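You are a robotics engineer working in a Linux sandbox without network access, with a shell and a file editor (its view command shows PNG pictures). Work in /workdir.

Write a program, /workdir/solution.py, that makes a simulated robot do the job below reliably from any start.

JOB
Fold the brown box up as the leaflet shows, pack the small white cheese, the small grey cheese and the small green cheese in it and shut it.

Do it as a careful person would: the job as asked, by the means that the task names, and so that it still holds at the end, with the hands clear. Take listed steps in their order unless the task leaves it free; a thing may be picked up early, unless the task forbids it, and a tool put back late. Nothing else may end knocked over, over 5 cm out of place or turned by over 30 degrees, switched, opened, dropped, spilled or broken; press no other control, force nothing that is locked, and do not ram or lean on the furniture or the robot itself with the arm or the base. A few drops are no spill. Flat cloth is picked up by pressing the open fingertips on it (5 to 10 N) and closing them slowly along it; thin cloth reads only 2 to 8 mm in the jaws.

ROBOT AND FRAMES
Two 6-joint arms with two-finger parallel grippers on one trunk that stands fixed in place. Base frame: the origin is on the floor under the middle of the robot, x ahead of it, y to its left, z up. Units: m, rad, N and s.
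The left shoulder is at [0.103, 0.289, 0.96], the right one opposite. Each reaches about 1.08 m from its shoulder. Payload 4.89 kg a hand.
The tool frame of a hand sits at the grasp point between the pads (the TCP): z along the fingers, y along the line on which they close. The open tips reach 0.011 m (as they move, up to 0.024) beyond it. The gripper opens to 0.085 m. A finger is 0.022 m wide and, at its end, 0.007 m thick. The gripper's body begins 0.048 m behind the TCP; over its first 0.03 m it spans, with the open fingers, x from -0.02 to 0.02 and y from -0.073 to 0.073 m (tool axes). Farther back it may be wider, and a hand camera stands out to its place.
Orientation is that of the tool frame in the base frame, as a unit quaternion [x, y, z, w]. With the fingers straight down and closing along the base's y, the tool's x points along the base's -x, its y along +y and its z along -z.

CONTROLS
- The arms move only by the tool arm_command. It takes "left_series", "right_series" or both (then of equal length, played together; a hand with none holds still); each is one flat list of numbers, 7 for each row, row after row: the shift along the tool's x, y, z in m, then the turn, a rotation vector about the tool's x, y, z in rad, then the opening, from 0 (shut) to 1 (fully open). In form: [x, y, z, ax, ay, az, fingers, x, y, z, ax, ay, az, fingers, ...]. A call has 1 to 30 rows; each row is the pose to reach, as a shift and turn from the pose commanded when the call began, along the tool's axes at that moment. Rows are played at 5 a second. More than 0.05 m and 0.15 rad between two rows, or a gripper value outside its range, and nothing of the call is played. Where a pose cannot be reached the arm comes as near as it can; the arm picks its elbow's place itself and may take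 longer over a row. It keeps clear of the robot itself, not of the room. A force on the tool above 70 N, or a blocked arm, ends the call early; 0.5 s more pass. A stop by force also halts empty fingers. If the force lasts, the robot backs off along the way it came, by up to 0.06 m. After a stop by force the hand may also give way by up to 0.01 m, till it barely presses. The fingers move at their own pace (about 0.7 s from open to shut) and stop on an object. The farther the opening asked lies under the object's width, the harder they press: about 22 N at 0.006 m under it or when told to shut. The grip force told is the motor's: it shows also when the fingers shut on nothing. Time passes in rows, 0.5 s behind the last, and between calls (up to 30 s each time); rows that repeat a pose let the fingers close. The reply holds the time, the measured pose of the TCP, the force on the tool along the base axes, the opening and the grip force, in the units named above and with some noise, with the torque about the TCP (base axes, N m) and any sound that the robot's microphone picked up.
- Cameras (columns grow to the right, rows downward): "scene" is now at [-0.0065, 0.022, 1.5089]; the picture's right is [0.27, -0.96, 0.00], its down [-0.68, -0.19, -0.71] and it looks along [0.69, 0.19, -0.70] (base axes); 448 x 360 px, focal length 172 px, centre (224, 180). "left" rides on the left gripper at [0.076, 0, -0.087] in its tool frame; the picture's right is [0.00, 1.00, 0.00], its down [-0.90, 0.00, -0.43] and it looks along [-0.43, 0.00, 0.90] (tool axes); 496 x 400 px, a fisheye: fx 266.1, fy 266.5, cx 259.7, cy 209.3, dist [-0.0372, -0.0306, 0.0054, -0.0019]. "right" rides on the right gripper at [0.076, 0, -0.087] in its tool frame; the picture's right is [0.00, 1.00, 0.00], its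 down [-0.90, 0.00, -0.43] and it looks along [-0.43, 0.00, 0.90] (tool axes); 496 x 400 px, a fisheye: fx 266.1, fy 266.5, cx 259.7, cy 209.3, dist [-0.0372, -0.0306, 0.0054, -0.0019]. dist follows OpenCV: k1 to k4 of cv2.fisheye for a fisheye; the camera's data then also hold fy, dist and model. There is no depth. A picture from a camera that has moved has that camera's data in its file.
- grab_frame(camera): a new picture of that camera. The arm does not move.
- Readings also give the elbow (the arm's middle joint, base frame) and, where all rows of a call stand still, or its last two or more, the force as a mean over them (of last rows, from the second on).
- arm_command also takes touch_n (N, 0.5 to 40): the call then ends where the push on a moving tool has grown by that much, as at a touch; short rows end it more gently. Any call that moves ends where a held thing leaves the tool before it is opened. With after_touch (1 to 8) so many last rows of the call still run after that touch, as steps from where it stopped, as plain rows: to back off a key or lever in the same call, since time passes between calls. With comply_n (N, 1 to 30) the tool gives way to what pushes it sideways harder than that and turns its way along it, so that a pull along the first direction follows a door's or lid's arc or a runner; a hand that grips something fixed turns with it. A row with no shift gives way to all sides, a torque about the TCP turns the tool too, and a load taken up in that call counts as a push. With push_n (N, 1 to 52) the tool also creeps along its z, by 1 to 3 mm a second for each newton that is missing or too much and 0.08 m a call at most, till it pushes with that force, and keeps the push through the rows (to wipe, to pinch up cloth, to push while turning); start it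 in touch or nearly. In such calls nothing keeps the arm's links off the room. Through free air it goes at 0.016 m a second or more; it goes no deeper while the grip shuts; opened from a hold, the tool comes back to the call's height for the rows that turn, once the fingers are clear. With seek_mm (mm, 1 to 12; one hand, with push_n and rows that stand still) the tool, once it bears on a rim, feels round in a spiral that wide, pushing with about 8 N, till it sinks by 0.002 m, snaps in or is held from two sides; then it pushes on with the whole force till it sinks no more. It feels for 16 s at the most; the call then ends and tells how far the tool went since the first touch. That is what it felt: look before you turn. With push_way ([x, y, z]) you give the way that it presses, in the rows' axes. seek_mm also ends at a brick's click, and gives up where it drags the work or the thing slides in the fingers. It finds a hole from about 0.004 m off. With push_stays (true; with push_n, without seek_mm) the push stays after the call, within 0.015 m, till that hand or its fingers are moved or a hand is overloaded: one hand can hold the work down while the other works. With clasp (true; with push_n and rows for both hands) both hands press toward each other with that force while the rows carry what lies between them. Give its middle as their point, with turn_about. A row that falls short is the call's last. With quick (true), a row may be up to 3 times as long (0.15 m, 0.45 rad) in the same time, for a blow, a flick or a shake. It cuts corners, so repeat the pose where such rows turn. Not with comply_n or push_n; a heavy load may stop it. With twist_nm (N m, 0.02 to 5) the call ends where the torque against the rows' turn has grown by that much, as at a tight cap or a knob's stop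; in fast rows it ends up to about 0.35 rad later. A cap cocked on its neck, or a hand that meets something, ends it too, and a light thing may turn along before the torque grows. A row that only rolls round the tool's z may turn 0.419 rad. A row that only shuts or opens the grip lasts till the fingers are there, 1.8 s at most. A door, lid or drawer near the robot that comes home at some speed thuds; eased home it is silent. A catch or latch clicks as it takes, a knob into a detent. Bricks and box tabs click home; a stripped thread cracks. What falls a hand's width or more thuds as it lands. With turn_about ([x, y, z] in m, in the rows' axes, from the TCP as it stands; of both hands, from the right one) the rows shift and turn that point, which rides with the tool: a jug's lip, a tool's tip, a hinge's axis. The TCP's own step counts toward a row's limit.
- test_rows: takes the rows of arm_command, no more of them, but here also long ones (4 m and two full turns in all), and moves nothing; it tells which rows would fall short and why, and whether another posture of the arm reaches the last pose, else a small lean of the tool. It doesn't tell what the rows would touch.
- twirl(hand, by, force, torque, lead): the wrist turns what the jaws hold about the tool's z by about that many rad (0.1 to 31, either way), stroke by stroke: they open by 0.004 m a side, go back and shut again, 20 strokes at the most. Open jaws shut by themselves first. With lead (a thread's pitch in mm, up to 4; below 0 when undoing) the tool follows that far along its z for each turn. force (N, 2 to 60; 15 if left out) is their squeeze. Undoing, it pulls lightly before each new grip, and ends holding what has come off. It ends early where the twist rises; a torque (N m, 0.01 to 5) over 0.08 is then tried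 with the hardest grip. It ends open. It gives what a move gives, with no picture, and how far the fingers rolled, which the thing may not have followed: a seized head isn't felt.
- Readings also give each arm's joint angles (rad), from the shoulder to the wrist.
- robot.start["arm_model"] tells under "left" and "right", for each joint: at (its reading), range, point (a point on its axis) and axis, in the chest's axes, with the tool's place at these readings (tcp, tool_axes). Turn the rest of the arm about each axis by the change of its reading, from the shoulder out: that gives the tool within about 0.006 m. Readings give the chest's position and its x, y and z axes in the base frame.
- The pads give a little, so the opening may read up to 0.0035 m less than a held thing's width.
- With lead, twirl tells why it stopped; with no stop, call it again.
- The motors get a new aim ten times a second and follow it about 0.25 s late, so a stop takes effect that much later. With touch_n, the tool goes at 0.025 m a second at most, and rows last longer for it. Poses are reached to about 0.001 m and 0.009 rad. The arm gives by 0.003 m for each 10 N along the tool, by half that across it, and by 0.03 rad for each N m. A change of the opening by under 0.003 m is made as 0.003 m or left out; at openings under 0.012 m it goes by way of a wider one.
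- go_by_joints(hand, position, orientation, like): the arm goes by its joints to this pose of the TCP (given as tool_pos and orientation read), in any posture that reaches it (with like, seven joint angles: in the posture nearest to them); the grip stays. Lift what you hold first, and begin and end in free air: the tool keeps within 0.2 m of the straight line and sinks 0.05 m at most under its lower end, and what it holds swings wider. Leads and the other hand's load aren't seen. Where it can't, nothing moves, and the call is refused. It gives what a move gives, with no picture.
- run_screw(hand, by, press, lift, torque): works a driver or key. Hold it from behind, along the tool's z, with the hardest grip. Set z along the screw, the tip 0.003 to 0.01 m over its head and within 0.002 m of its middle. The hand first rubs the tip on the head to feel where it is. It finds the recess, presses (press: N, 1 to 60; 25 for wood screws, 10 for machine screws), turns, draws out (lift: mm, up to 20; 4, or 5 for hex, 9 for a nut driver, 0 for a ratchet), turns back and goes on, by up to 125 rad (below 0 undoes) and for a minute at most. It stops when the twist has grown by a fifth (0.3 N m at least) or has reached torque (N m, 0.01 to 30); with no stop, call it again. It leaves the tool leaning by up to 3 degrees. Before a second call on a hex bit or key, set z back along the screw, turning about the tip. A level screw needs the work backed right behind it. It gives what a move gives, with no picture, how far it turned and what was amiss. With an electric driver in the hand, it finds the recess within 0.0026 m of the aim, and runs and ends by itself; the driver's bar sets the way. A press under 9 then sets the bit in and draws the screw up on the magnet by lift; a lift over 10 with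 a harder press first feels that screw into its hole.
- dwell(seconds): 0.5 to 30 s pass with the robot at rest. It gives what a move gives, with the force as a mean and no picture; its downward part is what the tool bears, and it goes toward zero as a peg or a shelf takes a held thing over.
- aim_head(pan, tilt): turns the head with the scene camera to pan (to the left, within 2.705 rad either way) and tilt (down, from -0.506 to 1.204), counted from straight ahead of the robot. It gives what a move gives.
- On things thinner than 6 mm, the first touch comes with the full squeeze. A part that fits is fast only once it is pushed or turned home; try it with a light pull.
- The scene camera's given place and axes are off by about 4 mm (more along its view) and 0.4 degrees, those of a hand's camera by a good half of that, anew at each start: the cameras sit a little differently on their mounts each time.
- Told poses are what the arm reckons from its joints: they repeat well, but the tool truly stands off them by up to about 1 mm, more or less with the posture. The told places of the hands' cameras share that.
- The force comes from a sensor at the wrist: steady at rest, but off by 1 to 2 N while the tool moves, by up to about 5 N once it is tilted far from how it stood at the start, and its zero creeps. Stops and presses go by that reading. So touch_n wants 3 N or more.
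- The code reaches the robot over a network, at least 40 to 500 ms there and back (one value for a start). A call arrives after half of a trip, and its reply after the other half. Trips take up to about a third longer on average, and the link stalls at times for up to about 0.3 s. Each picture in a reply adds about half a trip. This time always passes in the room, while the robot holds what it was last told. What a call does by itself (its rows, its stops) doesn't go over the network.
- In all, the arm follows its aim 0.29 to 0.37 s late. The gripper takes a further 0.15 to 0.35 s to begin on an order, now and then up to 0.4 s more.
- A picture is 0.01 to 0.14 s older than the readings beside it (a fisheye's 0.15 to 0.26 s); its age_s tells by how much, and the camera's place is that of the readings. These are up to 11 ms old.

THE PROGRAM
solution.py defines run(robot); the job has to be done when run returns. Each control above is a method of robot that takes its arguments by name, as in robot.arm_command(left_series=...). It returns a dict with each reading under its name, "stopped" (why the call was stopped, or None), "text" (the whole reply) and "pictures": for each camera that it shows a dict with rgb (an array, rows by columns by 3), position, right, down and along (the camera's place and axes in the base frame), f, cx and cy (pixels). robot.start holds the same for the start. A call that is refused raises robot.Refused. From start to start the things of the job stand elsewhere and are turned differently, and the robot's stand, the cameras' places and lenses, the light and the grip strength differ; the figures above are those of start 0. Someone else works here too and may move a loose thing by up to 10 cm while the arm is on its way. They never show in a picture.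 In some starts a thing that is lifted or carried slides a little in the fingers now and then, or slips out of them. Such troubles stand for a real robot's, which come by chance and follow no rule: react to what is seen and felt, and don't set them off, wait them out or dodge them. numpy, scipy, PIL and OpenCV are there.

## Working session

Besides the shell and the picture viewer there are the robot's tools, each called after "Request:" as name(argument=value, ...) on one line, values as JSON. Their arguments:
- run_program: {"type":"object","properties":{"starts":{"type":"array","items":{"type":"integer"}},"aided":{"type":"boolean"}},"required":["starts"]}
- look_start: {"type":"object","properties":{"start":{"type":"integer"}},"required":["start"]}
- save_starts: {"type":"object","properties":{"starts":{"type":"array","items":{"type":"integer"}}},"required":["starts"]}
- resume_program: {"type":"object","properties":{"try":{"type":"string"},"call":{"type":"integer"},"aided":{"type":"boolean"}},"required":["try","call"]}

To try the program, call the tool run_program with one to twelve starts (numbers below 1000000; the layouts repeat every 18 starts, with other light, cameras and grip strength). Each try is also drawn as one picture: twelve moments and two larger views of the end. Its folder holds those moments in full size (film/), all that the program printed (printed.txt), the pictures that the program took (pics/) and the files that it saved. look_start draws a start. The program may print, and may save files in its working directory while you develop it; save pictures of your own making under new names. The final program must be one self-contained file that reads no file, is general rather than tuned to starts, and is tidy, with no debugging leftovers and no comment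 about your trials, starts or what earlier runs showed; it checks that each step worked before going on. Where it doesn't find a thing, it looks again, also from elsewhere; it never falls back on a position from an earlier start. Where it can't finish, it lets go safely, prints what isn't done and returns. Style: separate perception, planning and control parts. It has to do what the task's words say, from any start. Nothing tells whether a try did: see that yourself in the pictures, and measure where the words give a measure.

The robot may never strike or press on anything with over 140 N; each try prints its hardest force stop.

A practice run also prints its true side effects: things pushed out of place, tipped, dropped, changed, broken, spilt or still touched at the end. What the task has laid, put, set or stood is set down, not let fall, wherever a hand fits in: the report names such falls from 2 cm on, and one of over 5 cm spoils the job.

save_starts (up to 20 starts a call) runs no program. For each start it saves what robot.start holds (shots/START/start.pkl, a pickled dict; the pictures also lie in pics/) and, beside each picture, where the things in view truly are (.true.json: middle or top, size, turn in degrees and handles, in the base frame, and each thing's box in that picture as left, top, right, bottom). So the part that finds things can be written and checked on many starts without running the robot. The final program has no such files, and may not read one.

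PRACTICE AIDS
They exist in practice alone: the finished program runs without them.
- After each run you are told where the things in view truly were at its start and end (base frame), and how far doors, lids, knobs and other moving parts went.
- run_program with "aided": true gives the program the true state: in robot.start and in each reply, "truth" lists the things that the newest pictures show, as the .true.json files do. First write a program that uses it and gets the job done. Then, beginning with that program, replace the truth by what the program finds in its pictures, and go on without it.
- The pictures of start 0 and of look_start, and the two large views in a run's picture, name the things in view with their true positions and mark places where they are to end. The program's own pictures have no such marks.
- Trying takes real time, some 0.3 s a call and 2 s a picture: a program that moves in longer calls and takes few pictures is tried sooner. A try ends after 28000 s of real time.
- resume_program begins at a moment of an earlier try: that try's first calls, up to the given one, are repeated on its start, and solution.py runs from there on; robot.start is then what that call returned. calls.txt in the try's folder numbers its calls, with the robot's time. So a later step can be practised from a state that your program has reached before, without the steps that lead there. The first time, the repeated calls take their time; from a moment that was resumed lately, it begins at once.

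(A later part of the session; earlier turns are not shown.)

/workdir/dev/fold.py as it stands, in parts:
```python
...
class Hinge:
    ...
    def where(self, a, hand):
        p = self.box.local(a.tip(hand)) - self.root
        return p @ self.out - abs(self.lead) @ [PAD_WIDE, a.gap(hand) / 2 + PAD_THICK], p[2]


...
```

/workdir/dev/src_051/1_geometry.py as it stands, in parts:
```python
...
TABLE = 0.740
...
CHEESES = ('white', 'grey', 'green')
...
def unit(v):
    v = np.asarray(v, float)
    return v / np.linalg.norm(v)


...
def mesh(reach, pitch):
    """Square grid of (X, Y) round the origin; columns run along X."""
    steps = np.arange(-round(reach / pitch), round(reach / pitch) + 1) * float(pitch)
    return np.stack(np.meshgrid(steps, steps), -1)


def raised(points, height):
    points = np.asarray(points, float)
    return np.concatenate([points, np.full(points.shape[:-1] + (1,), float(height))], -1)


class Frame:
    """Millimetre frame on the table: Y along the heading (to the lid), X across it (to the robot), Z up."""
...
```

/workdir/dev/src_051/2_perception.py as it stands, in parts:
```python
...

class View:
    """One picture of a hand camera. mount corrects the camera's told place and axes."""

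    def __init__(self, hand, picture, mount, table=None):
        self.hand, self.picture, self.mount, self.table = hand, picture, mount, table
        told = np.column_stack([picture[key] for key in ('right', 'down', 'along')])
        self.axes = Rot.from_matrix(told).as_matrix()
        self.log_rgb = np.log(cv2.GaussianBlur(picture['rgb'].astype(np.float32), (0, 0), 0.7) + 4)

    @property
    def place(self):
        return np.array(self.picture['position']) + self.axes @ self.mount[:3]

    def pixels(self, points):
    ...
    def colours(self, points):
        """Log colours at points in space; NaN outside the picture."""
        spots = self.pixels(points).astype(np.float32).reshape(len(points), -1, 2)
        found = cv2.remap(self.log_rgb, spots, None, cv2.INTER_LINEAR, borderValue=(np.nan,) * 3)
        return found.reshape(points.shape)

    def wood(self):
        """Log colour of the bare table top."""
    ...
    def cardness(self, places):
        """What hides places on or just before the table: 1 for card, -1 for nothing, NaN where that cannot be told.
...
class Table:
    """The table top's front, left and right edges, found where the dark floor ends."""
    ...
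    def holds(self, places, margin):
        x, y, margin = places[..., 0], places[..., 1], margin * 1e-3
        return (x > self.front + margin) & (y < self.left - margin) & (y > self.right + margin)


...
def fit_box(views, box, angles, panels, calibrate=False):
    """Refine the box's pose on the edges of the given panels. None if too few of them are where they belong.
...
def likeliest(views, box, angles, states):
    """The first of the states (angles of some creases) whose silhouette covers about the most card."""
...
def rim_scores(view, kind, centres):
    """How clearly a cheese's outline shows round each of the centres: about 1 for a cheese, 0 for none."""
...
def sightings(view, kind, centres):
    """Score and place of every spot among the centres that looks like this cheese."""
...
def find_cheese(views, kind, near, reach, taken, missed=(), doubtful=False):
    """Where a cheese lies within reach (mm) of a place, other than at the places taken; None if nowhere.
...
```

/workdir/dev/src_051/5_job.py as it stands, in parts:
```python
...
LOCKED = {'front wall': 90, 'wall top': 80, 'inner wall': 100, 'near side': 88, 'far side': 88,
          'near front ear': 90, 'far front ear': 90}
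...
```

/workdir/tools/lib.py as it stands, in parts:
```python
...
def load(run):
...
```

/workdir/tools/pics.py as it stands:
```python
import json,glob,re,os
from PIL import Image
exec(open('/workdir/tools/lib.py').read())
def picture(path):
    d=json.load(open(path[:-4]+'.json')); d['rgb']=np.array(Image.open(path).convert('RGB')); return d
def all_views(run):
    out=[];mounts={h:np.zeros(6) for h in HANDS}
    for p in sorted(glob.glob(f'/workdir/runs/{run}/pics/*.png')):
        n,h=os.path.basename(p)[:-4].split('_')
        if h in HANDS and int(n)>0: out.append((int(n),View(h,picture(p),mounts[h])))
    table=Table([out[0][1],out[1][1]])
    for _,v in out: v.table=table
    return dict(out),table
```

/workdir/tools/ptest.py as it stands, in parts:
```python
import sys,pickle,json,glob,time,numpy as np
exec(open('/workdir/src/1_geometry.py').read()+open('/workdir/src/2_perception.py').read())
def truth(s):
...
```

View /workdir/view/end_052.png

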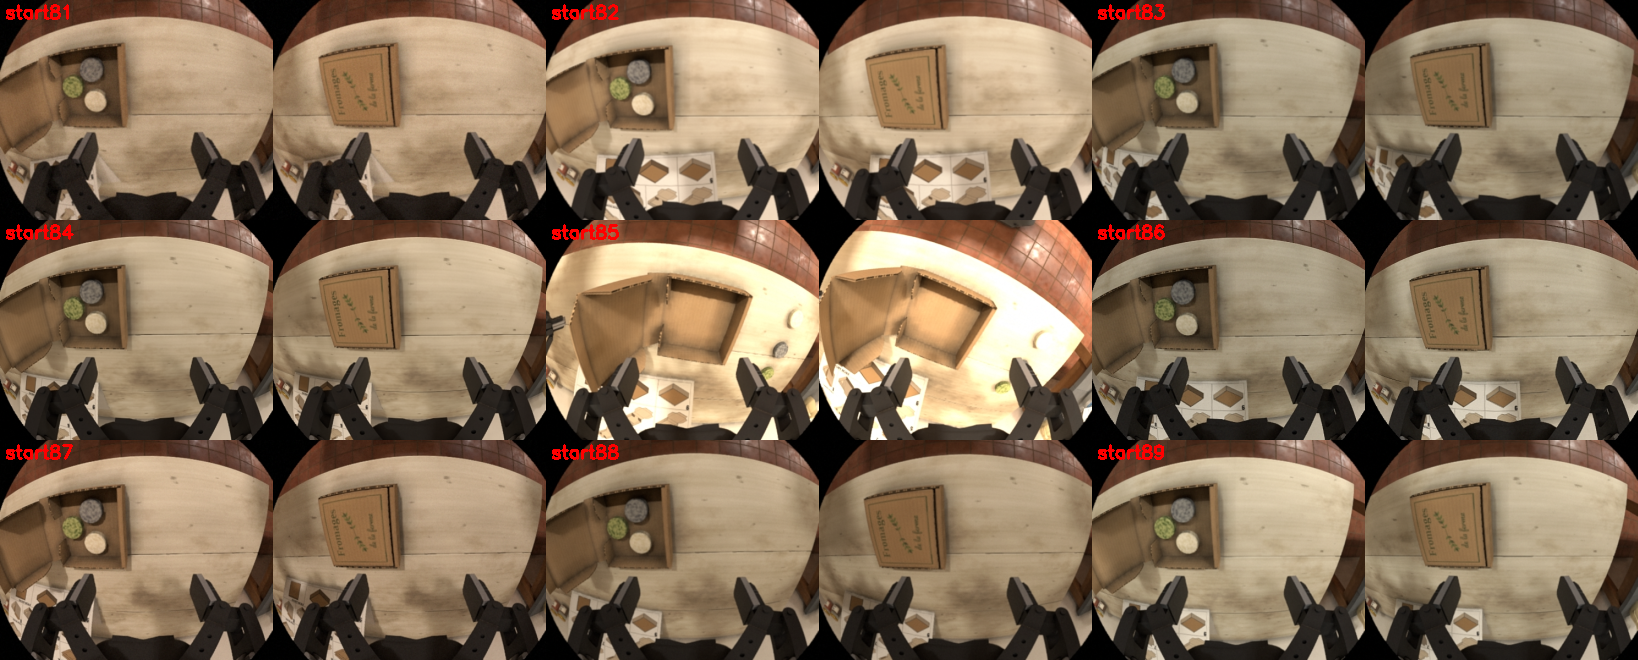

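```bash
cd /workdir && python3 - <<'EOF'
import glob,cv2,numpy as np,json
ps=sorted(glob.glob('runs/052_start85/pics/*.png'))
for p in ps:
    im=cv2.imread(p); c=im[60:260,100:400]
    print(p.split('/')[-1][:-4],np.median(c,axis=(0,1))[::-1].astype(int),f'{(c.max(2)>=250).mean():.2f}',end=' | ')
sel=[ps[3]]+ps[-11:]
T=[]
for p in sel:
    t=cv2.resize(cv2.imread(p),(372,300),interpolation=cv2.INTER_AREA); cv2.putText(t,p.split('/')[-1],(5,18),0,0.6,(255,0,0),2); T.append(t)
cv2.imwrite('view/s85.png',np.vstack([np.hstack(T[i:i+4]) for i in range(0,12,4)]))
print(); print(json.load(open(ps[-1][:-4]+'.json')).keys())
EOF
```

```text
000_left [254 254 224] 0.59 | 000_right [108  70  46] 0.00 | 000_scene [153 141 111] 0.00 | 002_left [255 255 218] 0.82 | 003_right [131 100  67] 0.00 | 006_left [255 235 183] 0.76 | 007_right [127 103  78] 0.00 | 010_left [245 191 130] 0.45 | 011_right [94 69 42] 0.00 | 014_left [250 193 130] 0.50 | 015_right [95 68 41] 0.00 | 017_left [228 177 119] 0.38 | 018_right [110  81  51] 0.00 | 022_left [254 238 189] 0.64 | 037_left [254 234 182] 0.69 | 052_left [254 232 177] 0.67 | 057_left [255 254 209] 0.80 | 058_right [114  87  57] 0.00 | 061_left [255 254 199] 0.84 | 062_right [127 103  79] 0.00 | 064_left [208 181 129] 0.47 | 065_right [121  90  58] 0.00 | 068_left [253 218 167] 0.54 | 069_right [122  91  58] 0.00 | 071_left [255 255 214] 0.87 | 072_right [124  97  67] 0.00 | 076_left [253 220 167] 0.56 | 090_left [254 206 139] 0.69 | 091_right [96 70 43] 0.00 | 102_left [254 201 137] 0.64 | 103_right [119  89  59] 0.00 | 106_left [232 179 120] 0.33 | 107_right [98 68 42] 0.00 | 109_left [246 190 128] 0.40 | 110_right [130 101  68] 0.00 | 130_left [255 209 141] 0.76 | 131_right [102  78  51] 0.00 | 150_left [244 189 127] 0.39 | 151_right [112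  85  56] 0.00 | 166_left [226 176 120] 0.35 | 167_right [99 72 47] 0.00 | 204_left [252 218 168] 0.51 | 205_right [106  81  53] 0.00 | 220_left [254 240 185] 0.58 | 221_right [96 68 41] 0.00 | 239_left [247 214 164] 0.49 | 240_right [102  78  50] 0.00 | 258_left [253 223 172] 0.53 | 259_right [106  82  54] 0.00 | 275_left [254 233 180] 0.56 | 276_right [102  78  52] 0.00 | 288_left [254 238 184] 0.57 | 290_left [253 221 170] 0.52 | 302_left [253 224 172] 0.53 | 314_left [253 228 175] 0.54 | 316_left [189 143  97] 0.30 | 318_left [249 191 131] 0.50 | 320_left [144 101  67] 0.13 | 
dict_keys(['position', 'right', 'down', 'along', 'f', 'cx', 'cy', 'fy', 'dist', 'model', 'age_s'])
```

View /workdir/view/s85.png

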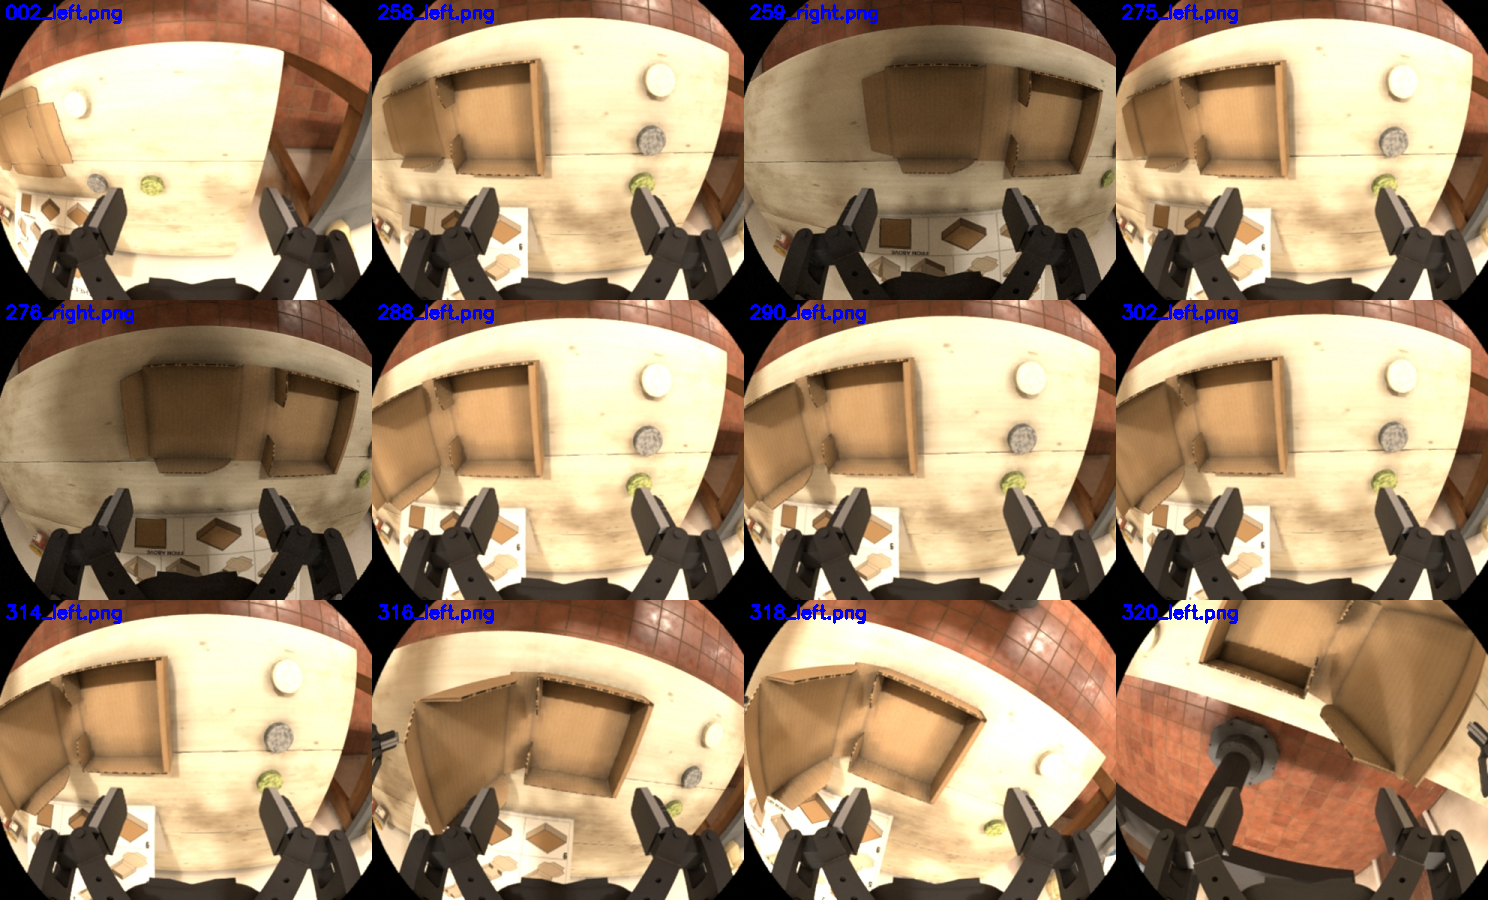

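```bash
cd /workdir && cat tools/lib.py; python3 - <<'EOF'
import glob,cv2,numpy as np
rows={}
for r in sorted(glob.glob('runs/0[3-5]*_start*')):
    s=int(r.split('start')[1])
    for n in ('002_left','003_right'):
        im=cv2.imread(f'{r}/pics/{n}.png')
        if im is None: continue
        c=im[70:230,130:370].reshape(-1,3)
        rows[s,n[4]]=np.percentile(c,70,axis=0)[::-1].astype(int)
o=sorted(rows.items(),key=lambda kv:-kv[1].sum())
print(len(o)); print([(k,v.tolist()) for k,v in o[:14]]); print([(k,v.tolist()) for k,v in o[-8:]]); print(o[len(o)//2])
EOF
ls shots | wc -l; cat tools/margins.py | head -50
```

```text
import glob,pickle,sys
src=''.join(open(f).read() for f in sorted(glob.glob('/workdir/src/*.py')))
exec(compile(src,'src','exec'))
SHORT={'right side':'Rs','left side':'Ls','right front ear':'Rfe','left front ear':'Lfe','right back ear':'Rbe','left back ear':'Lbe','front wall':'fw','wall top':'wt','inner wall':'iw','back wall':'bw','lid':'lid','lid flap':'flap','right lid wing':'Rw','left lid wing':'Lw'}
def angs(t): return ' '.join(f"{v}={t['brown box '+k]['now']:.0f}" for k,v in SHORT.items() if 'brown box '+k in t and abs(t['brown box '+k]['now'])>1.5)
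def load(run):
    d=pickle.load(open(glob.glob(f'/workdir/runs/{run}/shots.pkl')[0],'rb'))
    table=Table.__new__(Table); table.__dict__.update(d['table']); groups=[]
    for s in d['shots']:
        s['view']=View(s['hand'],s['picture'],d['mounts'][s['hand']],table)
        if groups and groups[-1][-1]['n']==s['n']-1: groups[-1].append(s)
        else: groups.append([s])
    return groups
164
[((85, 'l'), [255, 255, 235]), ((47, 'l'), [255, 254, 213]), ((0, 'l'), [255, 252, 209]), ((48, 'l'), [255, 248, 205]), ((9, 'l'), [254, 233, 195]), ((37, 'l'), [254, 233, 187]), ((62, 'l'), [254, 228, 190]), ((60, 'l'), [252, 228, 184]), ((56, 'l'), [252, 227, 182]), ((7, 'l'), [253, 225, 182]), ((8, 'l'), [246, 225, 183]), ((16, 'l'), [248, 223, 181]), ((59, 'l'), [239, 217, 182]), ((87, 'l'), [245, 213, 175])]
[((42, 'r'), [134, 103, 66]), ((84, 'r'), [135, 101, 67]), ((12, 'r'), [126, 102, 71]), ((89, 'r'), [127, 101, 71]), ((23, 'r'), [131, 99, 64]), ((49, 'r'), [129, 99, 66]), ((86, 'r'), [116, 97, 69]), ((31, 'r'), [115, 89, 62])]
((55, 'r'), array([186, 162, 125]))
18
"""fit errors and fold-check margins on saved aided shots: margins.py old|new"""
exec(open('/workdir/tools/lib.py').read())
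import os
from multiprocessing import Pool
if sys.argv[1]=='old':
    ns={}; exec(''.join(open(f).read() for f in sorted(glob.glob('/workdir/dev/src_044/[12]*.py'))),ns); View.cardness=ns['View'].cardness
CHECK={'far side':(82,70),'near side':(82,70),'near front ear':(84,55),'far front ear':(84,55),'near back ear':(93,55),'far back ear':(93,55),'far wing':(86,70),'near wing':(86,70),'flap':(48,30),'back wall':(47,30)}
def one(r):
    out=[];prev={};last=None
    for g in load(r):
        s=g[0]
        if s['where']!='locate_box' or not s['angles'] or s['angles'].get('lid',0)>50: 
            if s['where']=='locate_box': last=g
            continue
        ang=s['angles']; new=[k for k in ang if k in CHECK and ang[k]==CHECK[k][0] and prev.get(k)!=ang[k]]; unsure=[k for k in ang if prev.get(k)!=ang[k]]
        views=[x['view'] for x in g]; b0=Frame(*s['box'])
        square=LOCKED if ang.get('front wall')==90 else ()
        b=fit_box(views,b0,ang,[n for n in PANELS if n not in unsure and (n in square or not ang.get(n))])
        t=s['truth'].get('brown box')
        if b is None: out.append((r,s['n'],'NOFIT',0,0)); prev=ang; last=g; continue
        if t: out.append((r,s['n'],'fit',*b.local(np.array(t['centre']))[:2]))
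        def scores(views,b,ang,k):
            maps=[np.nan_to_num(v.cardness(b.world(raised(mesh(372,2),0)))) for v in views]
            return np.array([sum((m*silhouette(v,b,panel_corners({**ang,k:a}),372,2)).sum() for v,m in zip(views,maps)) for a in range(0,101,5)])
        A=np.arange(0,101,5)
        for k in new:
            sc=scores(views,b,ang,k); up=sc[A>=CHECK[k][1]].max()-sc[A<CHECK[k][1]].max(); far=sc[A>=CHECK[k][1]].max()-sc[A<=20].max()
            out.append((r,s['n'],k,up,far))
            if last is not None and not prev.get(k,0)>0:
                pv=[x['view'] for x in last]; pa=last[0]['angles']; sc=scores(pv,b0,pa,k)
                out.append((r,s['n'],k+' (flat)',sc[A<CHECK[k][1]].max()-sc[A>=CHECK[k][1]].max(),A[sc.argmax()]))
        prev=ang; last=g
    return out
if __name__=='__main__':
    runs=[os.path.basename(r) for r in sorted(glob.glob('/workdir/runs/'+(sys.argv[2] if len(sys.argv)>2 else '04[03]')+'_*'))]
    with Pool(8) as p: res=sum(p.map(one,runs),[])
    f=np.array([x[3:] for x in res if x[2]=='fit']); print('fit n',len(f),'mean',f.mean(0).round(2),'sd',f.std(0).round(2),'max',abs(f-f.mean(0)).max(0).round(1),'nofit',[x[:2] for x in res if x[2]=='NOFIT'])
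    for k in CHECK:
        for kk in (k,k+' (flat)'):
            v=np.array([x[3:] for x in res if x[2]==kk])
            if len(v): print(f'{kk:24s} n={len(v)}',np.sort(v[:,0])[:5].round(),'med',np.median(v[:,0]).round(),'| 2nd',np.sort(v[:,1])[[0,1,-1]].round())[ WARN:0@0.006] global loadsave.cpp:275 findDecoder imread_('runs/030_start14/pics/002_left.png'): can't open/read file: check file path/integrity
[ WARN:0@0.006] global loadsave.cpp:275 findDecoder imread_('runs/030_start14/pics/003_right.png'): can't open/read file: check file path/integrity
[ WARN:0@0.006] global loadsave.cpp:275 findDecoder imread_('runs/031_start14/pics/002_left.png'): can't open/read file: check file path/integrity
[ WARN:0@0.006] global loadsave.cpp:275 findDecoder imread_('runs/031_start14/pics/003_right.png'): can't open/read file: check file path/integrity
[ WARN:0@0.007] global loadsave.cpp:275 findDecoder imread_('runs/032_start14/pics/002_left.png'): can't open/read file: check file path/integrity
[ WARN:0@0.007] global loadsave.cpp:275 findDecoder imread_('runs/032_start14/pics/003_right.png'): can't open/read file: check file path/integrity
[ WARN:0@0.007] global loadsave.cpp:275 findDecoder imread_('runs/033_start14/pics/002_left.png'): can't open/read file: check file path/integrity
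[ WARN:0@0.007] global loadsave.cpp:275 findDecoder imread_('runs/033_start14/pics/003_right.png'): can't open/read file: check file path/integrity
[ WARN:0@0.007] global loadsave.cpp:275 findDecoder imread_('runs/034_start14/pics/002_left.png'): can't open/read file: check file path/integrity
[ WARN:0@0.007] global loadsave.cpp:275 findDecoder imread_('runs/034_start14/pics/003_right.png'): can't open/read file: check file path/integrity
[ WARN:0@0.007] global loadsave.cpp:275 findDecoder imread_('runs/035_start8/pics/002_left.png'): can't open/read file: check file path/integrity
[ WARN:0@0.007] global loadsave.cpp:275 findDecoder imread_('runs/035_start8/pics/003_right.png'): can't open/read file: check file path/integrity
[ WARN:0@0.727] global loadsave.cpp:275 findDecoder imread_('runs/041_start33/pics/002_left.png'): can't open/read file: check file path/integrity
[ WARN:0@0.728] global loadsave.cpp:275 findDecoder imread_('runs/041_start33/pics/003_right.png'): can't open/read file: check file path/integrity
[ WARN:0@0.728] global loadsave.cpp:275 findDecoder imread_('runs/042_start8/pics/002_left.png'): can't open/read file: check file path/integrity
[ WARN:0@0.728] global loadsave.cpp:275 findDecoder imread_('runs/042_start8/pics/003_right.png'): can't open/read file: check file path/integrity
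[ WARN:0@1.411] global loadsave.cpp:275 findDecoder imread_('runs/048_start55/pics/002_left.png'): can't open/read file: check file path/integrity
[ WARN:0@1.411] global loadsave.cpp:275 findDecoder imread_('runs/048_start55/pics/003_right.png'): can't open/read file: check file path/integrity
[ WARN:0@1.439] global loadsave.cpp:275 findDecoder imread_('runs/050_start55/pics/002_left.png'): can't open/read file: check file path/integrity
[ WARN:0@1.440] global loadsave.cpp:275 findDecoder imread_('runs/050_start55/pics/003_right.png'): can't open/read file: check file path/integrity
```

```bash
cd /workdir && python3 - <<'EOF'
p='src/2_perception.py'; s=open(p).read()
s=s.replace('''class View:
    """One picture of a hand camera.''','''def log_colours(rgb):
    """A picture's log colours. Burnt-out green and red are restored from the hue of the brightest sound pixels."""
    rgb = cv2.GaussianBlur(rgb.astype(np.float32), (0, 0), 0.7)
    logs = np.log(rgb + 4)
    for channel, mix in ((1, (0, 0, 1)), (0, (0, 2, -1))):
        level, guide = logs[..., channel], logs @ mix
        burnt = rgb[..., channel] > 246
        bright = ~burnt & (rgb[..., channel] > 215)
        if bright.any():
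            level[burnt] = np.maximum(level, guide + np.median((level - guide)[bright]))[burnt]
    return logs


class View:
    """One picture of a hand camera.''')
s=s.replace("self.log_rgb = np.log(cv2.GaussianBlur(picture['rgb'].astype(np.float32), (0, 0), 0.7) + 4)","self.log_rgb = log_colours(picture['rgb'])")
open(p,'w').write(s)
EOF
cat > /tmp/t85.py <<'EOF'
exec(open('/workdir/tools/pics.py').read())
new=log_colours
def old(rgb): return np.log(cv2.GaussianBlur(rgb.astype(np.float32),(0,0),0.7)+4)
ang={**LOCKED,'near back ear':93,'far back ear':93,'near wing':86,'far wing':86,'flap':48,'back wall':47,'lid':8}
rows=[]
for name,f in (('old',old),('new',new)):
    log_colours=f
    V,table=all_views('052_start85'); print(name,vars(table)); row=[]
    box=Frame(0.74,-0.1,-np.pi/2)
    for n in (2,57,109,288,314):
        v=V[n]; c=v.cardness(raised(mesh(0.33,0.002)+(0.8,0),TABLE))
        im=np.where(np.isnan(c),0.5,c/2+0.5); im=np.dstack([im,im,np.where(np.isnan(c),0,im)]); row.append((im*255).astype(np.uint8).transpose(1,0,2)[::-1,::-1])
    rows.append(np.hstack(row))
    for n in (288,290,302,314):
        b=fit_box([V[n]],box,ang,['base',*LOCKED])
        print(n,b and (b.origin[:2].round(4),np.degrees(b.heading).round(1)), b and likeliest([V[n]],b,ang,[{'back wall':a} for a in sorted(range(0,101,5),key=lambda a:abs(a-47))]))
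cv2.imwrite('/workdir/view/c85.png',np.vstack(rows))
EOF
python3 /tmp/t85.py
```

```text
old {'front': np.float64(0.5899999999999999), 'left': np.float64(0.3504), 'right': np.float64(-0.6471)}
288 None None
290 (array([ 0.745 , -0.0993]), np.float64(-91.6)) {'back wall': 0}
302 (array([ 0.7452, -0.1007]), np.float64(-91.5)) {'back wall': 0}
314 (array([ 0.742 , -0.1021]), np.float64(-91.4)) {'back wall': 35}
new {'front': np.float64(0.5899999999999999), 'left': np.float64(0.3504), 'right': np.float64(-0.6471)}
288 (array([ 0.741 , -0.0975]), np.float64(-91.4)) {'back wall': 45}
290 (array([ 0.7406, -0.0974]), np.float64(-91.4)) {'back wall': 45}
302 (array([ 0.7408, -0.0991]), np.float64(-91.3)) {'back wall': 55}
314 (array([ 0.7409, -0.1009]), np.float64(-91.3)) {'back wall': 55}
```

View /workdir/view/c85.png

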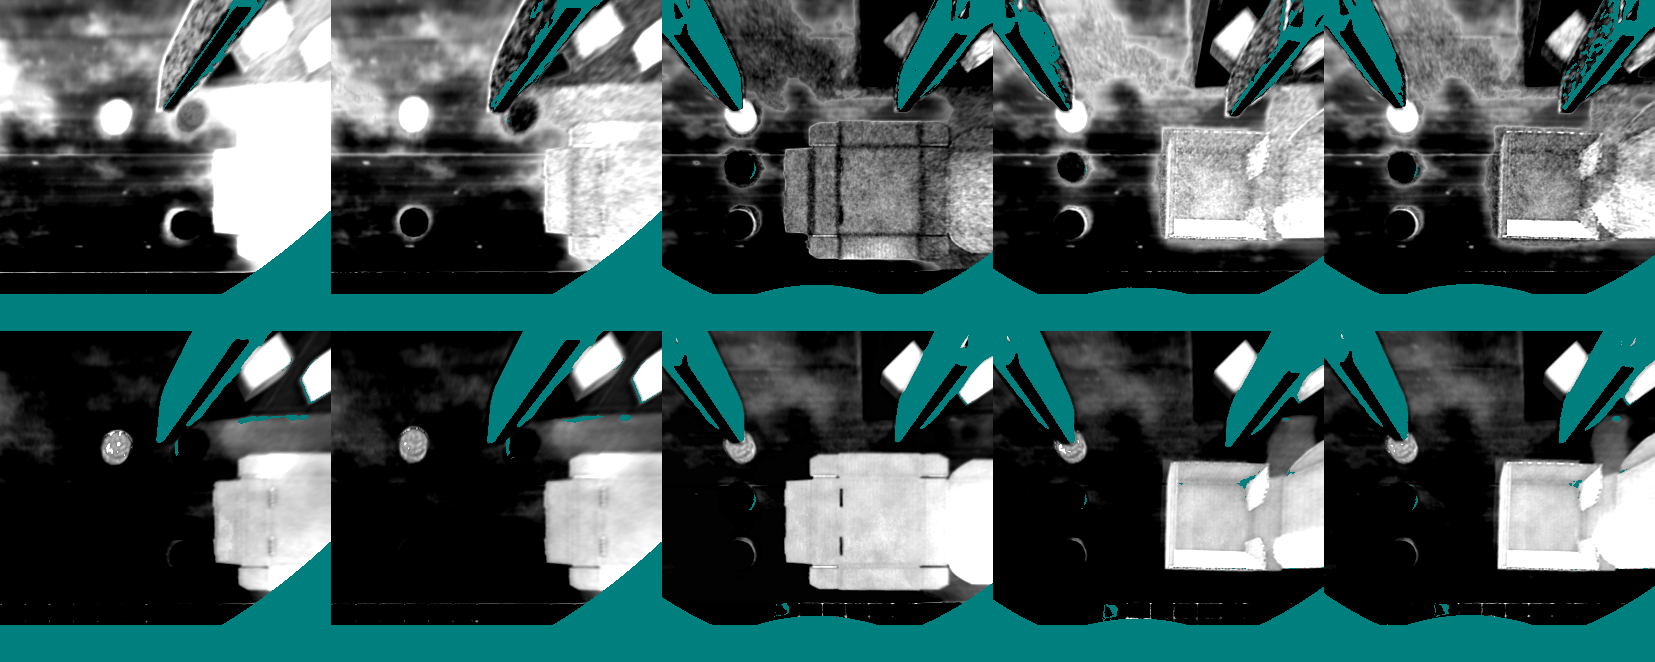

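```bash
cd /workdir
cat >> tools/lib.py <<'EOF'
import os
_load=load
def load(run):
    groups=_load(run); target=float(os.environ.get('GAIN',0))
    if target:
        first={s['hand']:s for s in groups[0]}; v=first['left']['view']
        gain={h:target/np.exp(s['view'].wood()[2]) for h,s in first.items()}
        for g in groups:
            for s in g:
                p=dict(s['picture']); p['rgb']=np.clip(p['rgb']*gain[s['hand']]+0.5,0,255).astype(np.uint8); o=s['view']; s['view']=View(s['hand'],p,o.mount,o.table)
    return groups
EOF
cat > tools/cheeses.py <<'EOF'
"""cheese finding on saved aided shots"""
exec(open('/workdir/tools/lib.py').read())
from multiprocessing import Pool
if sys.argv[1]=='old':
    def log_colours(rgb): return np.log(cv2.GaussianBlur(rgb.astype(np.float32),(0,0),0.7)+4)
def one(r):
    out=[]; G=load(r); tb=G[0][0]['view'].table
    try:
        t=Table([s['view'] for s in G[0]]); out.append((r,0,'table','',max(abs(t.front-tb.front),abs(t.left-tb.left),abs(t.right-tb.right))*1e3))
    except Exception as e: out.append((r,0,'table','',999))
    for i,g in enumerate(G):
        s=g[0]; views=[x['view'] for x in g]; th={k:v for x in g for k,v in x['truth'].items()}
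        for kind in CHEESES:
            t=th.get(f'small {kind} cheese')
            if not t: continue
            c=np.array(t['centre'][:2])
            if i==1:
                p=find_cheese(views+[x['view'] for x in G[0]],kind,np.array([tb.front+0.25,0]),600,[]); w='survey'
            elif s['where']=='pick_cheese':
                v=views[0]
                if np.linalg.norm(v.pixels(np.array([*c,0.75]))-(260,215))>60: continue
                p=find_cheese(views,kind,c+0.002,130,[]); w='close'
            elif s['where']=='locate_box' and t['centre'][2]>0.751 and s['angles'].get('lid',0)<50:
                p=find_cheese(views,kind,np.array(s['box'][:2]),80,[]); w='box'
            else: continue
            out.append((r,s['n'],w,kind,np.inf if p is None else np.linalg.norm(p-c)*1e3))
    return out
if __name__=='__main__':
    runs=[os.path.basename(r) for r in sorted(glob.glob('/workdir/runs/'+sys.argv[2]+'_*')) if os.path.exists(r+'/shots.pkl')]
    with Pool(8) as p: res=sum(p.map(one,runs),[])
    print('table',np.sort([x[4] for x in res if x[2]=='table'])[-3:].round())
    for w in ('survey','close','box'):
        print(w,' | '.join(f"{k} n={len(e)} none={np.isinf(e).sum()} wrong={((e>12)&np.isfinite(e)).sum()} max={e[e<=12].max(initial=0):.1f}" for k in CHEESES for e in [np.array([x[4] for x in res if x[2:4]==(w,k)])]))
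EOF
export OMP_NUM_THREADS=1 OPENBLAS_NUM_THREADS=1; nproc
for a in "0 old" "0 new" "235 old" "235 new" "255 new" "55 new"; do set -- $a; echo "== GAIN $1 $2"; GAIN=$1 timeout 180 python3 tools/cheeses.py $2 '04[0359]' 2>&1 | tail -4; done
```

```text
1
== GAIN 0 old
table [5. 5. 7.]
survey white n=28 none=0 wrong=0 max=4.2 | grey n=28 none=0 wrong=0 max=3.2 | green n=28 none=1 wrong=0 max=2.7
close white n=44 none=0 wrong=0 max=5.3 | grey n=48 none=0 wrong=0 max=3.3 | green n=36 none=0 wrong=0 max=2.5
box white n=83 none=0 wrong=0 max=2.6 | grey n=53 none=0 wrong=0 max=2.8 | green n=26 none=0 wrong=0 max=4.3
== GAIN 0 new
table [5. 5. 7.]
survey white n=28 none=0 wrong=0 max=4.2 | grey n=28 none=0 wrong=0 max=3.2 | green n=28 none=1 wrong=0 max=2.7
close white n=44 none=0 wrong=0 max=5.3 | grey n=48 none=0 wrong=0 max=3.3 | green n=36 none=0 wrong=0 max=2.5
box white n=83 none=0 wrong=0 max=2.6 | grey n=53 none=0 wrong=0 max=2.8 | green n=26 none=0 wrong=0 max=4.3
== GAIN 235 old
table [5. 5. 7.]
survey white n=28 none=0 wrong=0 max=4.2 | grey n=28 none=16 wrong=0 max=2.7 | green n=28 none=1 wrong=0 max=2.9
close white n=44 none=4 wrong=0 max=3.6 | grey n=48 none=26 wrong=0 max=2.5 | green n=36 none=0 wrong=0 max=2.7
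box white n=83 none=0 wrong=0 max=2.6 | grey n=53 none=36 wrong=0 max=1.9 | green n=26 none=0 wrong=0 max=4.3
== GAIN 235 new
table [5. 5. 7.]
survey white n=28 none=0 wrong=0 max=4.2 | grey n=28 none=1 wrong=0 max=3.8 | green n=28 none=1 wrong=0 max=2.8
close white n=44 none=0 wrong=0 max=5.3 | grey n=48 none=2 wrong=0 max=3.3 | green n=36 none=0 wrong=0 max=2.6
box white n=83 none=0 wrong=1 max=2.7 | grey n=53 none=0 wrong=0 max=2.9 | green n=26 none=0 wrong=0 max=4.6
== GAIN 255 new
table [5. 6. 6.]
survey white n=28 none=0 wrong=0 max=6.2 | grey n=28 none=6 wrong=0 max=3.2 | green n=28 none=7 wrong=0 max=3.4
close white n=44 none=1 wrong=0 max=5.3 | grey n=48 none=0 wrong=0 max=3.5 | green n=36 none=4 wrong=0 max=2.8
box white n=83 none=0 wrong=1 max=2.7 | grey n=53 none=0 wrong=0 max=2.9 | green n=26 none=2 wrong=0 max=5.0
== GAIN 55 new
table [5. 5. 7.]
survey white n=28 none=0 wrong=0 max=4.2 | grey n=28 none=0 wrong=0 max=3.1 | green n=28 none=1 wrong=0 max=2.7
close white n=44 none=0 wrong=0 max=5.2 | grey n=48 none=0 wrong=0 max=3.3 | green n=36 none=0 wrong=0 max=2.5
box white n=83 none=0 wrong=2 max=2.6 | grey n=53 none=1 wrong=0 max=2.9 | green n=26 none=0 wrong=0 max=4.3
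```

```bash
cd /workdir && export OMP_NUM_THREADS=1 OPENBLAS_NUM_THREADS=1; sed -n '/^def rim_scores/,/^def find_cheese/p' src/2_perception.py | tail -32; cat > /tmp/t2.py <<'EOF'
import sys; sys.argv=['x','new']
exec(open('/workdir/tools/cheeses.py').read().split("if __name__")[0])
runs=[os.path.basename(r) for r in sorted(glob.glob('/workdir/runs/04[0359]_*')) if os.path.exists(r+'/shots.pkl')]
for r in runs:
    for x in one(r):
        if x[2] in('close','box') and x[4]>12:
            s=[s for g in load(r) for s in g if s['n']==x[1]][0]; c=np.array(s['truth'][f'small {x[3]} cheese']['centre'][:2])
            print(x,[(round(float(sc),2),((p-c)*1e3).round().tolist()) for sc,p in sightings(s['view'],x[3],(c+mesh(100,4)*1e-3).reshape(-1,2))],[k for k in s['truth'] if 'cheese' in k and s['truth'][k]['centre'][2]>0.751])
EOF
GAIN=235 python3 /tmp/t2.py; GAIN=55 python3 /tmp/t2.py
cat > /tmp/t3.py <<'EOF'
exec(open('/workdir/tools/pics.py').read())
V,table=all_views('052_start85')
for n,v in V.items():
    if v.hand=='left' and (v.place[2]<0.98 or n<10):
        c0=v.place[:2]+0.06*unit(v.axes[:2,1]*-1)*0
        cs=(v.place[:2]+mesh(330,4)*1e-3).reshape(-1,2); cs=cs[table.holds(cs,0)]
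        print(n,round(v.place[2],2),{k:[(round(float(sc),2),p.round(3).tolist()) for sc,p in sightings(v,k,cs)][:2] for k in CHEESES})
EOF
python3 /tmp/t3.py
```

```text
def looks_like(view, kind, centre):
    patch = view.colours(raised(centre + mesh(0.014, 0.002), TABLE + CHEESE_TOP * 1e-3)).reshape(-1, 3) - view.wood()
    red, green, blue = patch.mean(axis=0)
    greenness = 2 * green - red - blue
    if not patch[:, 1].std() < 0.2:
        return False
    if kind == 'green':
        return greenness > 0.18 and green > -0.9
    if kind == 'grey':
        return greenness < 0.15 and -0.3 < red - blue < 0.03 and -0.95 < green < -0.13
    return greenness < 0.18 and -0.22 < red - blue < 0.13 and green > -0.25


def sightings(view, kind, centres):
    """Score and place of every spot among the centres that looks like this cheese."""
    centres = centres[np.linalg.norm(centres - view.place[:2], axis=1) < 0.55]
    scores = np.zeros(len(centres))
    for first in range(0, len(centres), 10000):
        scores[first:first + 10000] = rim_scores(view, kind, centres[first:first + 10000])
    while (scores > 0.4).any():
        rough = centres[scores.argmax()]
        scores[np.linalg.norm(centres - rough, axis=1) < 0.03] = 0
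        close = (rough + mesh(6, 0.5) * 1e-3).reshape(-1, 2)
        fine = rim_scores(view, kind, close)
        centre = np.average(close, axis=0, weights=np.maximum(fine - fine.max() + 0.08, 0))
        if fine.max() > 0.55 and looks_like(view, kind, centre):
            yield fine.max(), centre


def find_cheese(views, kind, near, reach, taken, missed=(), doubtful=False):
('043_start26', 268, 'box', 'white', np.float64(79.4772459366555)) [(1.0, [0.0, 1.0]), (0.99, [-80.0, 1.0]), (0.61, [97.0, 62.0]), (0.6, [97.0, -6.0]), (0.55, [97.0, -38.0])] ['small white cheese', 'small grey cheese']
('043_start29', 60, 'close', 'grey', inf) [] []
('043_start32', 206, 'close', 'grey', inf) [] ['small white cheese']
('043_start25', 245, 'box', 'grey', inf) [(0.58, [-1.0, 1.0])] ['small white cheese', 'small grey cheese', 'small green cheese']
('043_start26', 268, 'box', 'white', np.float64(79.47292648409332)) [(1.0, [0.0, 1.0]), (0.99, [-80.0, 1.0]), (0.59, [97.0, 62.0]), (0.56, [97.0, -6.0])] ['small white cheese', 'small grey cheese']
('045_start44', 279, 'box', 'white', np.float64(78.01699135665027)) [(1.0, [-1.0, -1.0]), (1.0, [-78.0, -2.0]), (0.62, [93.0, 89.0])] ['small white cheese', 'small grey cheese']
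2 1.06 {'white': [(0.86, [0.675, -0.025]), (0.64, [0.84, -0.1])], 'grey': [(0.73, [0.885, -0.042])], 'green': [(0.73, [0.884, 0.102])]}
6 1.06 {'white': [(0.93, [0.675, -0.024]), (0.78, [0.965, -0.1])], 'grey': [(0.86, [0.885, -0.04])], 'green': [(0.9, [0.886, 0.102])]}
22 0.92 {'white': [(0.99, [0.675, -0.022]), (0.59, [0.807, -0.037])], 'grey': [], 'green': [(0.8, [0.888, 0.107])]}
37 0.92 {'white': [(0.63, [0.969, -0.186])], 'grey': [(0.93, [0.885, -0.039])], 'green': [(0.95, [0.886, 0.104])]}
52 0.92 {'white': [(0.67, [0.964, -0.097]), (0.66, [1.117, -0.174])], 'grey': [(0.91, [0.885, -0.037])], 'green': []}
76 0.92 {'white': [(0.66, [0.965, -0.096]), (0.66, [1.119, -0.175])], 'grey': [(0.93, [0.885, -0.037])], 'green': []}
```

```bash
cd /workdir && export OMP_NUM_THREADS=1 OPENBLAS_NUM_THREADS=1; cat > /tmp/t4.py <<'EOF'
exec(open('/workdir/tools/lib.py').read())
T=[]
for r,n in (('043_start29',60),('043_start32',206)):
    s=[s for g in load(r) for s in g if s['n']==n][0]; v=s['view']; c=np.array(s['truth']['small grey cheese']['centre'][:2])
    patch=v.colours(raised(c+mesh(0.014,0.002),TABLE+0.0185)).reshape(-1,3)-v.wood(); R,G,B=patch.mean(0)
    print(r,'score',rim_scores(v,'grey',(c+mesh(4,1)*1e-3).reshape(-1,2)).max().round(2),'r-b',round(R-B,2),'g',round(G,2),'gr',round(2*G-R-B,2),'sd',patch[:,1].std().round(2),'wood',np.exp(v.wood()).round(), 'orig',np.exp(View(s['hand'],s['picture'],v.mount,v.table).wood()).round())
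    T+=[cv2.resize(v.picture['rgb'][...,::-1],(310,250)),cv2.resize(np.clip(np.exp(v.log_rgb)*0.6,0,255).astype(np.uint8)[...,::-1],(310,250))]
cv2.imwrite('/workdir/view/g.png',np.hstack(T))
EOF
GAIN=235 python3 /tmp/t4.py; for a in 0 235 55; do echo GAIN $a; GAIN=$a timeout 190 python3 tools/margins.py new '04[359]' 2>&1 | grep -v flat | cut -c1-150; done
```

```text
043_start29 score 0.99 r-b -0.36 g -0.5 gr -0.04 sd 0.09 wood [451. 350. 246.] orig [174. 152. 118.]
043_start32 score 1.0 r-b -0.36 g -0.31 gr 0.08 sd 0.09 wood [439. 289. 215.] orig [193. 161. 123.]
GAIN 0
fit n 200 mean [ 0.59 -0.35] sd [1.09 1.  ] max [3.7 3.9] nofit []
far side                 n=16 [292. 329. 352. 357. 361.] med 442.0 | 2nd [292. 329. 662.]
near side                n=16 [2038. 2059. 2292. 2294. 2348.] med 2404.0 | 2nd [5207. 5340. 5578.]
near front ear           n=16 [1. 1. 3. 4. 4.] med 6.0 | 2nd [ 22.  23. 450.]
far front ear            n=16 [69. 70. 76. 77. 92.] med 205.0 | 2nd [264. 273. 714.]
near back ear            n=16 [25. 27. 28. 28. 28.] med 31.0 | 2nd [ 88.  97. 115.]
far back ear             n=16 [11. 19. 20. 20. 20.] med 27.0 | 2nd [ 58.  64. 130.]
far wing                 n=16 [490. 521. 570. 577. 597.] med 641.0 | 2nd [490. 521. 756.]
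near wing                n=16 [279. 295. 347. 389. 413.] med 488.0 | 2nd [ 841.  889. 2004.]
flap                     n=16 [153. 154. 156. 157. 158.] med 203.0 | 2nd [153. 179. 384.]
back wall                n=16 [ 294.  593. 1009. 1141. 1176.] med 1279.0 | 2nd [ 363.  738. 2051.]
GAIN 235
fit n 193 mean [ 0.6  -0.72] sd [1.51 1.06] max [7.  6.6] nofit [('043_start19', 168), ('043_start22', 64), ('043_start22', 81), ('043_start23', 92), 
far side                 n=14 [291. 306. 315. 318. 368.] med 470.0 | 2nd [291. 306. 849.]
near side                n=14 [1808. 2106. 2232. 2281. 2294.] med 2351.0 | 2nd [4916. 5310. 5707.]
near front ear           n=16 [2. 3. 3. 3. 5.] med 6.0 | 2nd [ 22.  22. 454.]
far front ear            n=16 [ 78. 102. 114. 123. 129.] med 211.0 | 2nd [342. 365. 810.]
near back ear            n=14 [24. 24. 28. 29. 29.] med 33.0 | 2nd [ 91.  99. 115.]
far back ear             n=14 [11. 18. 20. 27. 29.] med 35.0 | 2nd [ 52.  66. 133.]
far wing                 n=16 [484. 543. 587. 610. 628.] med 663.0 | 2nd [484. 543. 884.]
near wing                n=15 [305. 432. 521. 563. 566.] med 617.0 | 2nd [ 993. 1187. 1961.]
flap                     n=16 [ 54. 125. 140. 149. 167.] med 201.0 | 2nd [125. 139. 527.]
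back wall                n=16 [110. 309. 686. 755. 765.] med 1035.0 | 2nd [ 117.  385. 1796.]
GAIN 55
fit n 200 mean [ 0.67 -0.47] sd [1.02 0.96] max [3.3 4. ] nofit []
far side                 n=16 [275. 292. 318. 342. 352.] med 404.0 | 2nd [275. 292. 613.]
near side                n=16 [2080. 2100. 2289. 2303. 2340.] med 2401.0 | 2nd [5247. 5377. 5586.]
near front ear           n=16 [1. 2. 4. 4. 4.] med 6.0 | 2nd [ 24.  24. 453.]
far front ear            n=16 [76. 83. 90. 96. 97.] med 220.0 | 2nd [303. 317. 733.]
near back ear            n=16 [25. 26. 27. 27. 28.] med 32.0 | 2nd [ 94.  99. 114.]
far back ear             n=16 [16. 22. 23. 23. 24.] med 28.0 | 2nd [ 69.  72. 130.]
far wing                 n=16 [495. 509. 538. 586. 594.] med 640.0 | 2nd [495. 509. 730.]
near wing                n=16 [390. 427. 468. 505. 541.] med 571.0 | 2nd [1082. 1105. 1998.]
flap                     n=16 [128. 142. 147. 147. 152.] med 174.0 | 2nd [128. 158. 357.]
back wall                n=16 [110. 392. 686. 841. 851.] med 954.0 | 2nd [ 110.  468. 1555.]
```

```bash
cd /workdir && export OMP_NUM_THREADS=1 OPENBLAS_NUM_THREADS=1; cat > /tmp/t5.py <<'EOF'
exec(open('/workdir/tools/lib.py').read())
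def mk(lo,q,adj=0):
    def f(rgb):
        rgb = cv2.GaussianBlur(rgb.astype(np.float32), (0, 0), 0.7); logs = np.log(rgb + 4)
        for channel, mix in ((1, (0, 0, 1)), (0, (0, 2, -1))):
            level, guide = logs[..., channel], logs @ mix
            burnt = rgb[..., channel] > 246
            bright = ~burnt & (rgb[..., channel] > lo)
            if adj: bright&=cv2.dilate(burnt.astype(np.uint8),np.ones((adj,adj)))>0
            if bright.any(): level[burnt] = np.maximum(level, guide + np.percentile((level - guide)[bright],q))[burnt]
        return logs
    return f
F={'215/50':mk(215,50),'238/50':mk(238,50),'238/30':mk(238,30),'238/50/3':mk(238,50,3),'238/30/3':mk(238,30,3),'215/25':mk(215,25)}
E={(k,t):[] for k in F for t in (200,220,235,250)}
for r in [os.path.basename(r) for r in sorted(glob.glob('/workdir/runs/043_*'))]:
    G=_load(r); w={s['hand']:np.exp(s['view'].wood()[2]) for s in G[0]}
    for s in [s for g in G for s in g][::4]:
        v=s['view']
        if (v.picture['rgb']>246).any(2).mean()>0.05: continue
        ref=v.wood(); keep=v.log_rgb
        for t in (200,220,235,250):
            rgb=np.clip(v.picture['rgb']*(t/w[s['hand']])+0.5,0,255).astype(np.uint8)
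            for k,f in F.items():
                v.log_rgb=f(rgb); x=v.wood(); E[k,t].append((x[0]-x[2])-(ref[0]-ref[2]))
for k in F: print(f'{k:10s}',' | '.join(f"{t}: {np.percentile(E[k,t],[0,5,50,95,100]).round(2)}" for t in (200,220,235,250)))
EOF
timeout 560 python3 /tmp/t5.py
```

```text
215/50     200: [-0.05 -0.04  0.    0.04  0.06] | 220: [-0.04 -0.03  0.02  0.13  0.32] | 235: [-0.02 -0.01  0.06  0.3   0.47] | 250: [-0.03  0.01  0.09  0.49  0.55]
238/50     200: [-0.06 -0.05  0.    0.02  0.06] | 220: [-0.07 -0.03  0.01  0.06  0.28] | 235: [-0.03 -0.01  0.03  0.23  0.31] | 250: [-0.03  0.    0.06  0.3   0.49]
238/30     200: [-0.14 -0.08 -0.02  0.    0.01] | 220: [-0.14 -0.1  -0.02  0.01  0.08] | 235: [-0.11 -0.08 -0.01  0.05  0.22] | 250: [-0.16 -0.07 -0.01  0.13  0.36]
238/50/3   200: [-0.09 -0.04  0.    0.01  0.06] | 220: [-0.06 -0.03  0.01  0.04  0.24] | 235: [-0.04 -0.02  0.02  0.12  0.28] | 250: [-0.04 -0.    0.05  0.21  0.31]
238/30/3   200: [-0.17 -0.08 -0.01  0.    0.  ] | 220: [-0.15 -0.11 -0.03  0.01  0.03] | 235: [-0.15 -0.12 -0.04  0.02  0.07] | 250: [-0.2  -0.14 -0.04  0.06  0.22]
215/25     200: [-0.13 -0.07 -0.01  0.    0.01] | 220: [-0.12 -0.07 -0.02  0.02  0.13] | 235: [-0.12 -0.05 -0.01  0.09  0.36] | 250: [-0.23 -0.1   0.01  0.18  0.52]
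```

```bash
cd /workdir && export OMP_NUM_THREADS=1 OPENBLAS_NUM_THREADS=1; python3 - <<'EOF'
p='src/2_perception.py'; s=open(p).read()
a=s.index('def log_colours'); b=s.index('class View:')
s=s[:a]+'''def log_colours(rgb):
    """A picture's log colours. Burnt-out green and red are restored from the hue at the fringe of the burnt parts."""
    rgb = cv2.GaussianBlur(rgb.astype(np.float32), (0, 0), 0.7)
    logs = np.log(rgb + 4)
    for channel, mix in ((1, (0, 0, 1)), (0, (0, 2, -1))):
        raw, level, guide = rgb[..., channel], logs[..., channel], logs @ mix
        burnt = raw > 246
        fringe = ~burnt & (raw > 238) & (cv2.dilate(burnt.astype(np.uint8), np.ones((3, 3))) > 0)
        if fringe.any():
            level[burnt] = np.maximum(level, guide + np.percentile((level - guide)[fringe], 40))[burnt]
    return logs


'''+s[b:]
open(p,'w').write(s)
EOF
python3 /tmp/t85.py | tail -4; for a in 0 220 235; do echo GAIN $a; GAIN=$a timeout 150 python3 tools/margins.py new '04[359]' 2>&1 | grep -E '^fit|back wall  |flap   ' | cut -c1-190;  GAIN=$a timeout 100 python3 tools/cheeses.py new '04[359]' | tail -3; done
```

```text
288 (array([ 0.741, -0.097]), np.float64(-91.3)) {'back wall': 45}
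290 (array([ 0.7405, -0.0973]), np.float64(-91.4)) {'back wall': 45}
302 (array([ 0.7407, -0.0988]), np.float64(-91.2)) {'back wall': 55}
314 (array([ 0.7407, -0.1005]), np.float64(-91.3)) {'back wall': 60}
GAIN 0
fit n 200 mean [ 0.59 -0.36] sd [1.09 1.  ] max [3.7 3.9] nofit []
flap                     n=16 [153. 154. 156. 157. 158.] med 203.0 | 2nd [153. 179. 384.]
back wall                n=16 [ 294.  593. 1009. 1141. 1176.] med 1279.0 | 2nd [ 363.  738. 2051.]
survey white n=16 none=0 wrong=0 max=3.8 | grey n=16 none=0 wrong=0 max=3.1 | green n=16 none=1 wrong=0 max=2.2
close white n=26 none=0 wrong=0 max=4.0 | grey n=28 none=0 wrong=0 max=3.3 | green n=19 none=0 wrong=0 max=2.5
box white n=52 none=0 wrong=0 max=1.9 | grey n=33 none=0 wrong=0 max=2.4 | green n=16 none=0 wrong=0 max=4.3
GAIN 220
fit n 200 mean [ 0.55 -0.46] sd [1.39 0.96] max [6.9 3.1] nofit []
flap                     n=16 [151. 156. 157. 162. 181.] med 209.0 | 2nd [151. 183. 429.]
back wall                n=16 [ 315.  592. 1135. 1228. 1246.] med 1357.0 | 2nd [ 393.  736. 2143.]
survey white n=16 none=0 wrong=0 max=3.8 | grey n=16 none=0 wrong=0 max=2.6 | green n=16 none=1 wrong=0 max=1.7
close white n=26 none=0 wrong=0 max=4.0 | grey n=28 none=0 wrong=0 max=3.1 | green n=19 none=0 wrong=0 max=2.6
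box white n=52 none=0 wrong=0 max=2.1 | grey n=33 none=0 wrong=0 max=2.7 | green n=16 none=0 wrong=0 max=4.3
GAIN 235
fit n 200 mean [ 0.61 -0.48] sd [1.3  0.95] max [5.3 3.2] nofit []
flap                     n=16 [131. 139. 161. 174. 198.] med 214.0 | 2nd [139. 183. 458.]
back wall                n=16 [ 310.  521. 1127. 1182. 1212.] med 1362.0 | 2nd [ 387.  651. 2115.]
survey white n=16 none=0 wrong=0 max=3.8 | grey n=16 none=0 wrong=0 max=2.8 | green n=16 none=2 wrong=0 max=2.1
close white n=26 none=0 wrong=0 max=4.0 | grey n=28 none=0 wrong=0 max=3.3 | green n=19 none=1 wrong=0 max=2.6
box white n=52 none=0 wrong=0 max=2.1 | grey n=33 none=0 wrong=0 max=2.8 | green n=16 none=0 wrong=0 max=4.6
```

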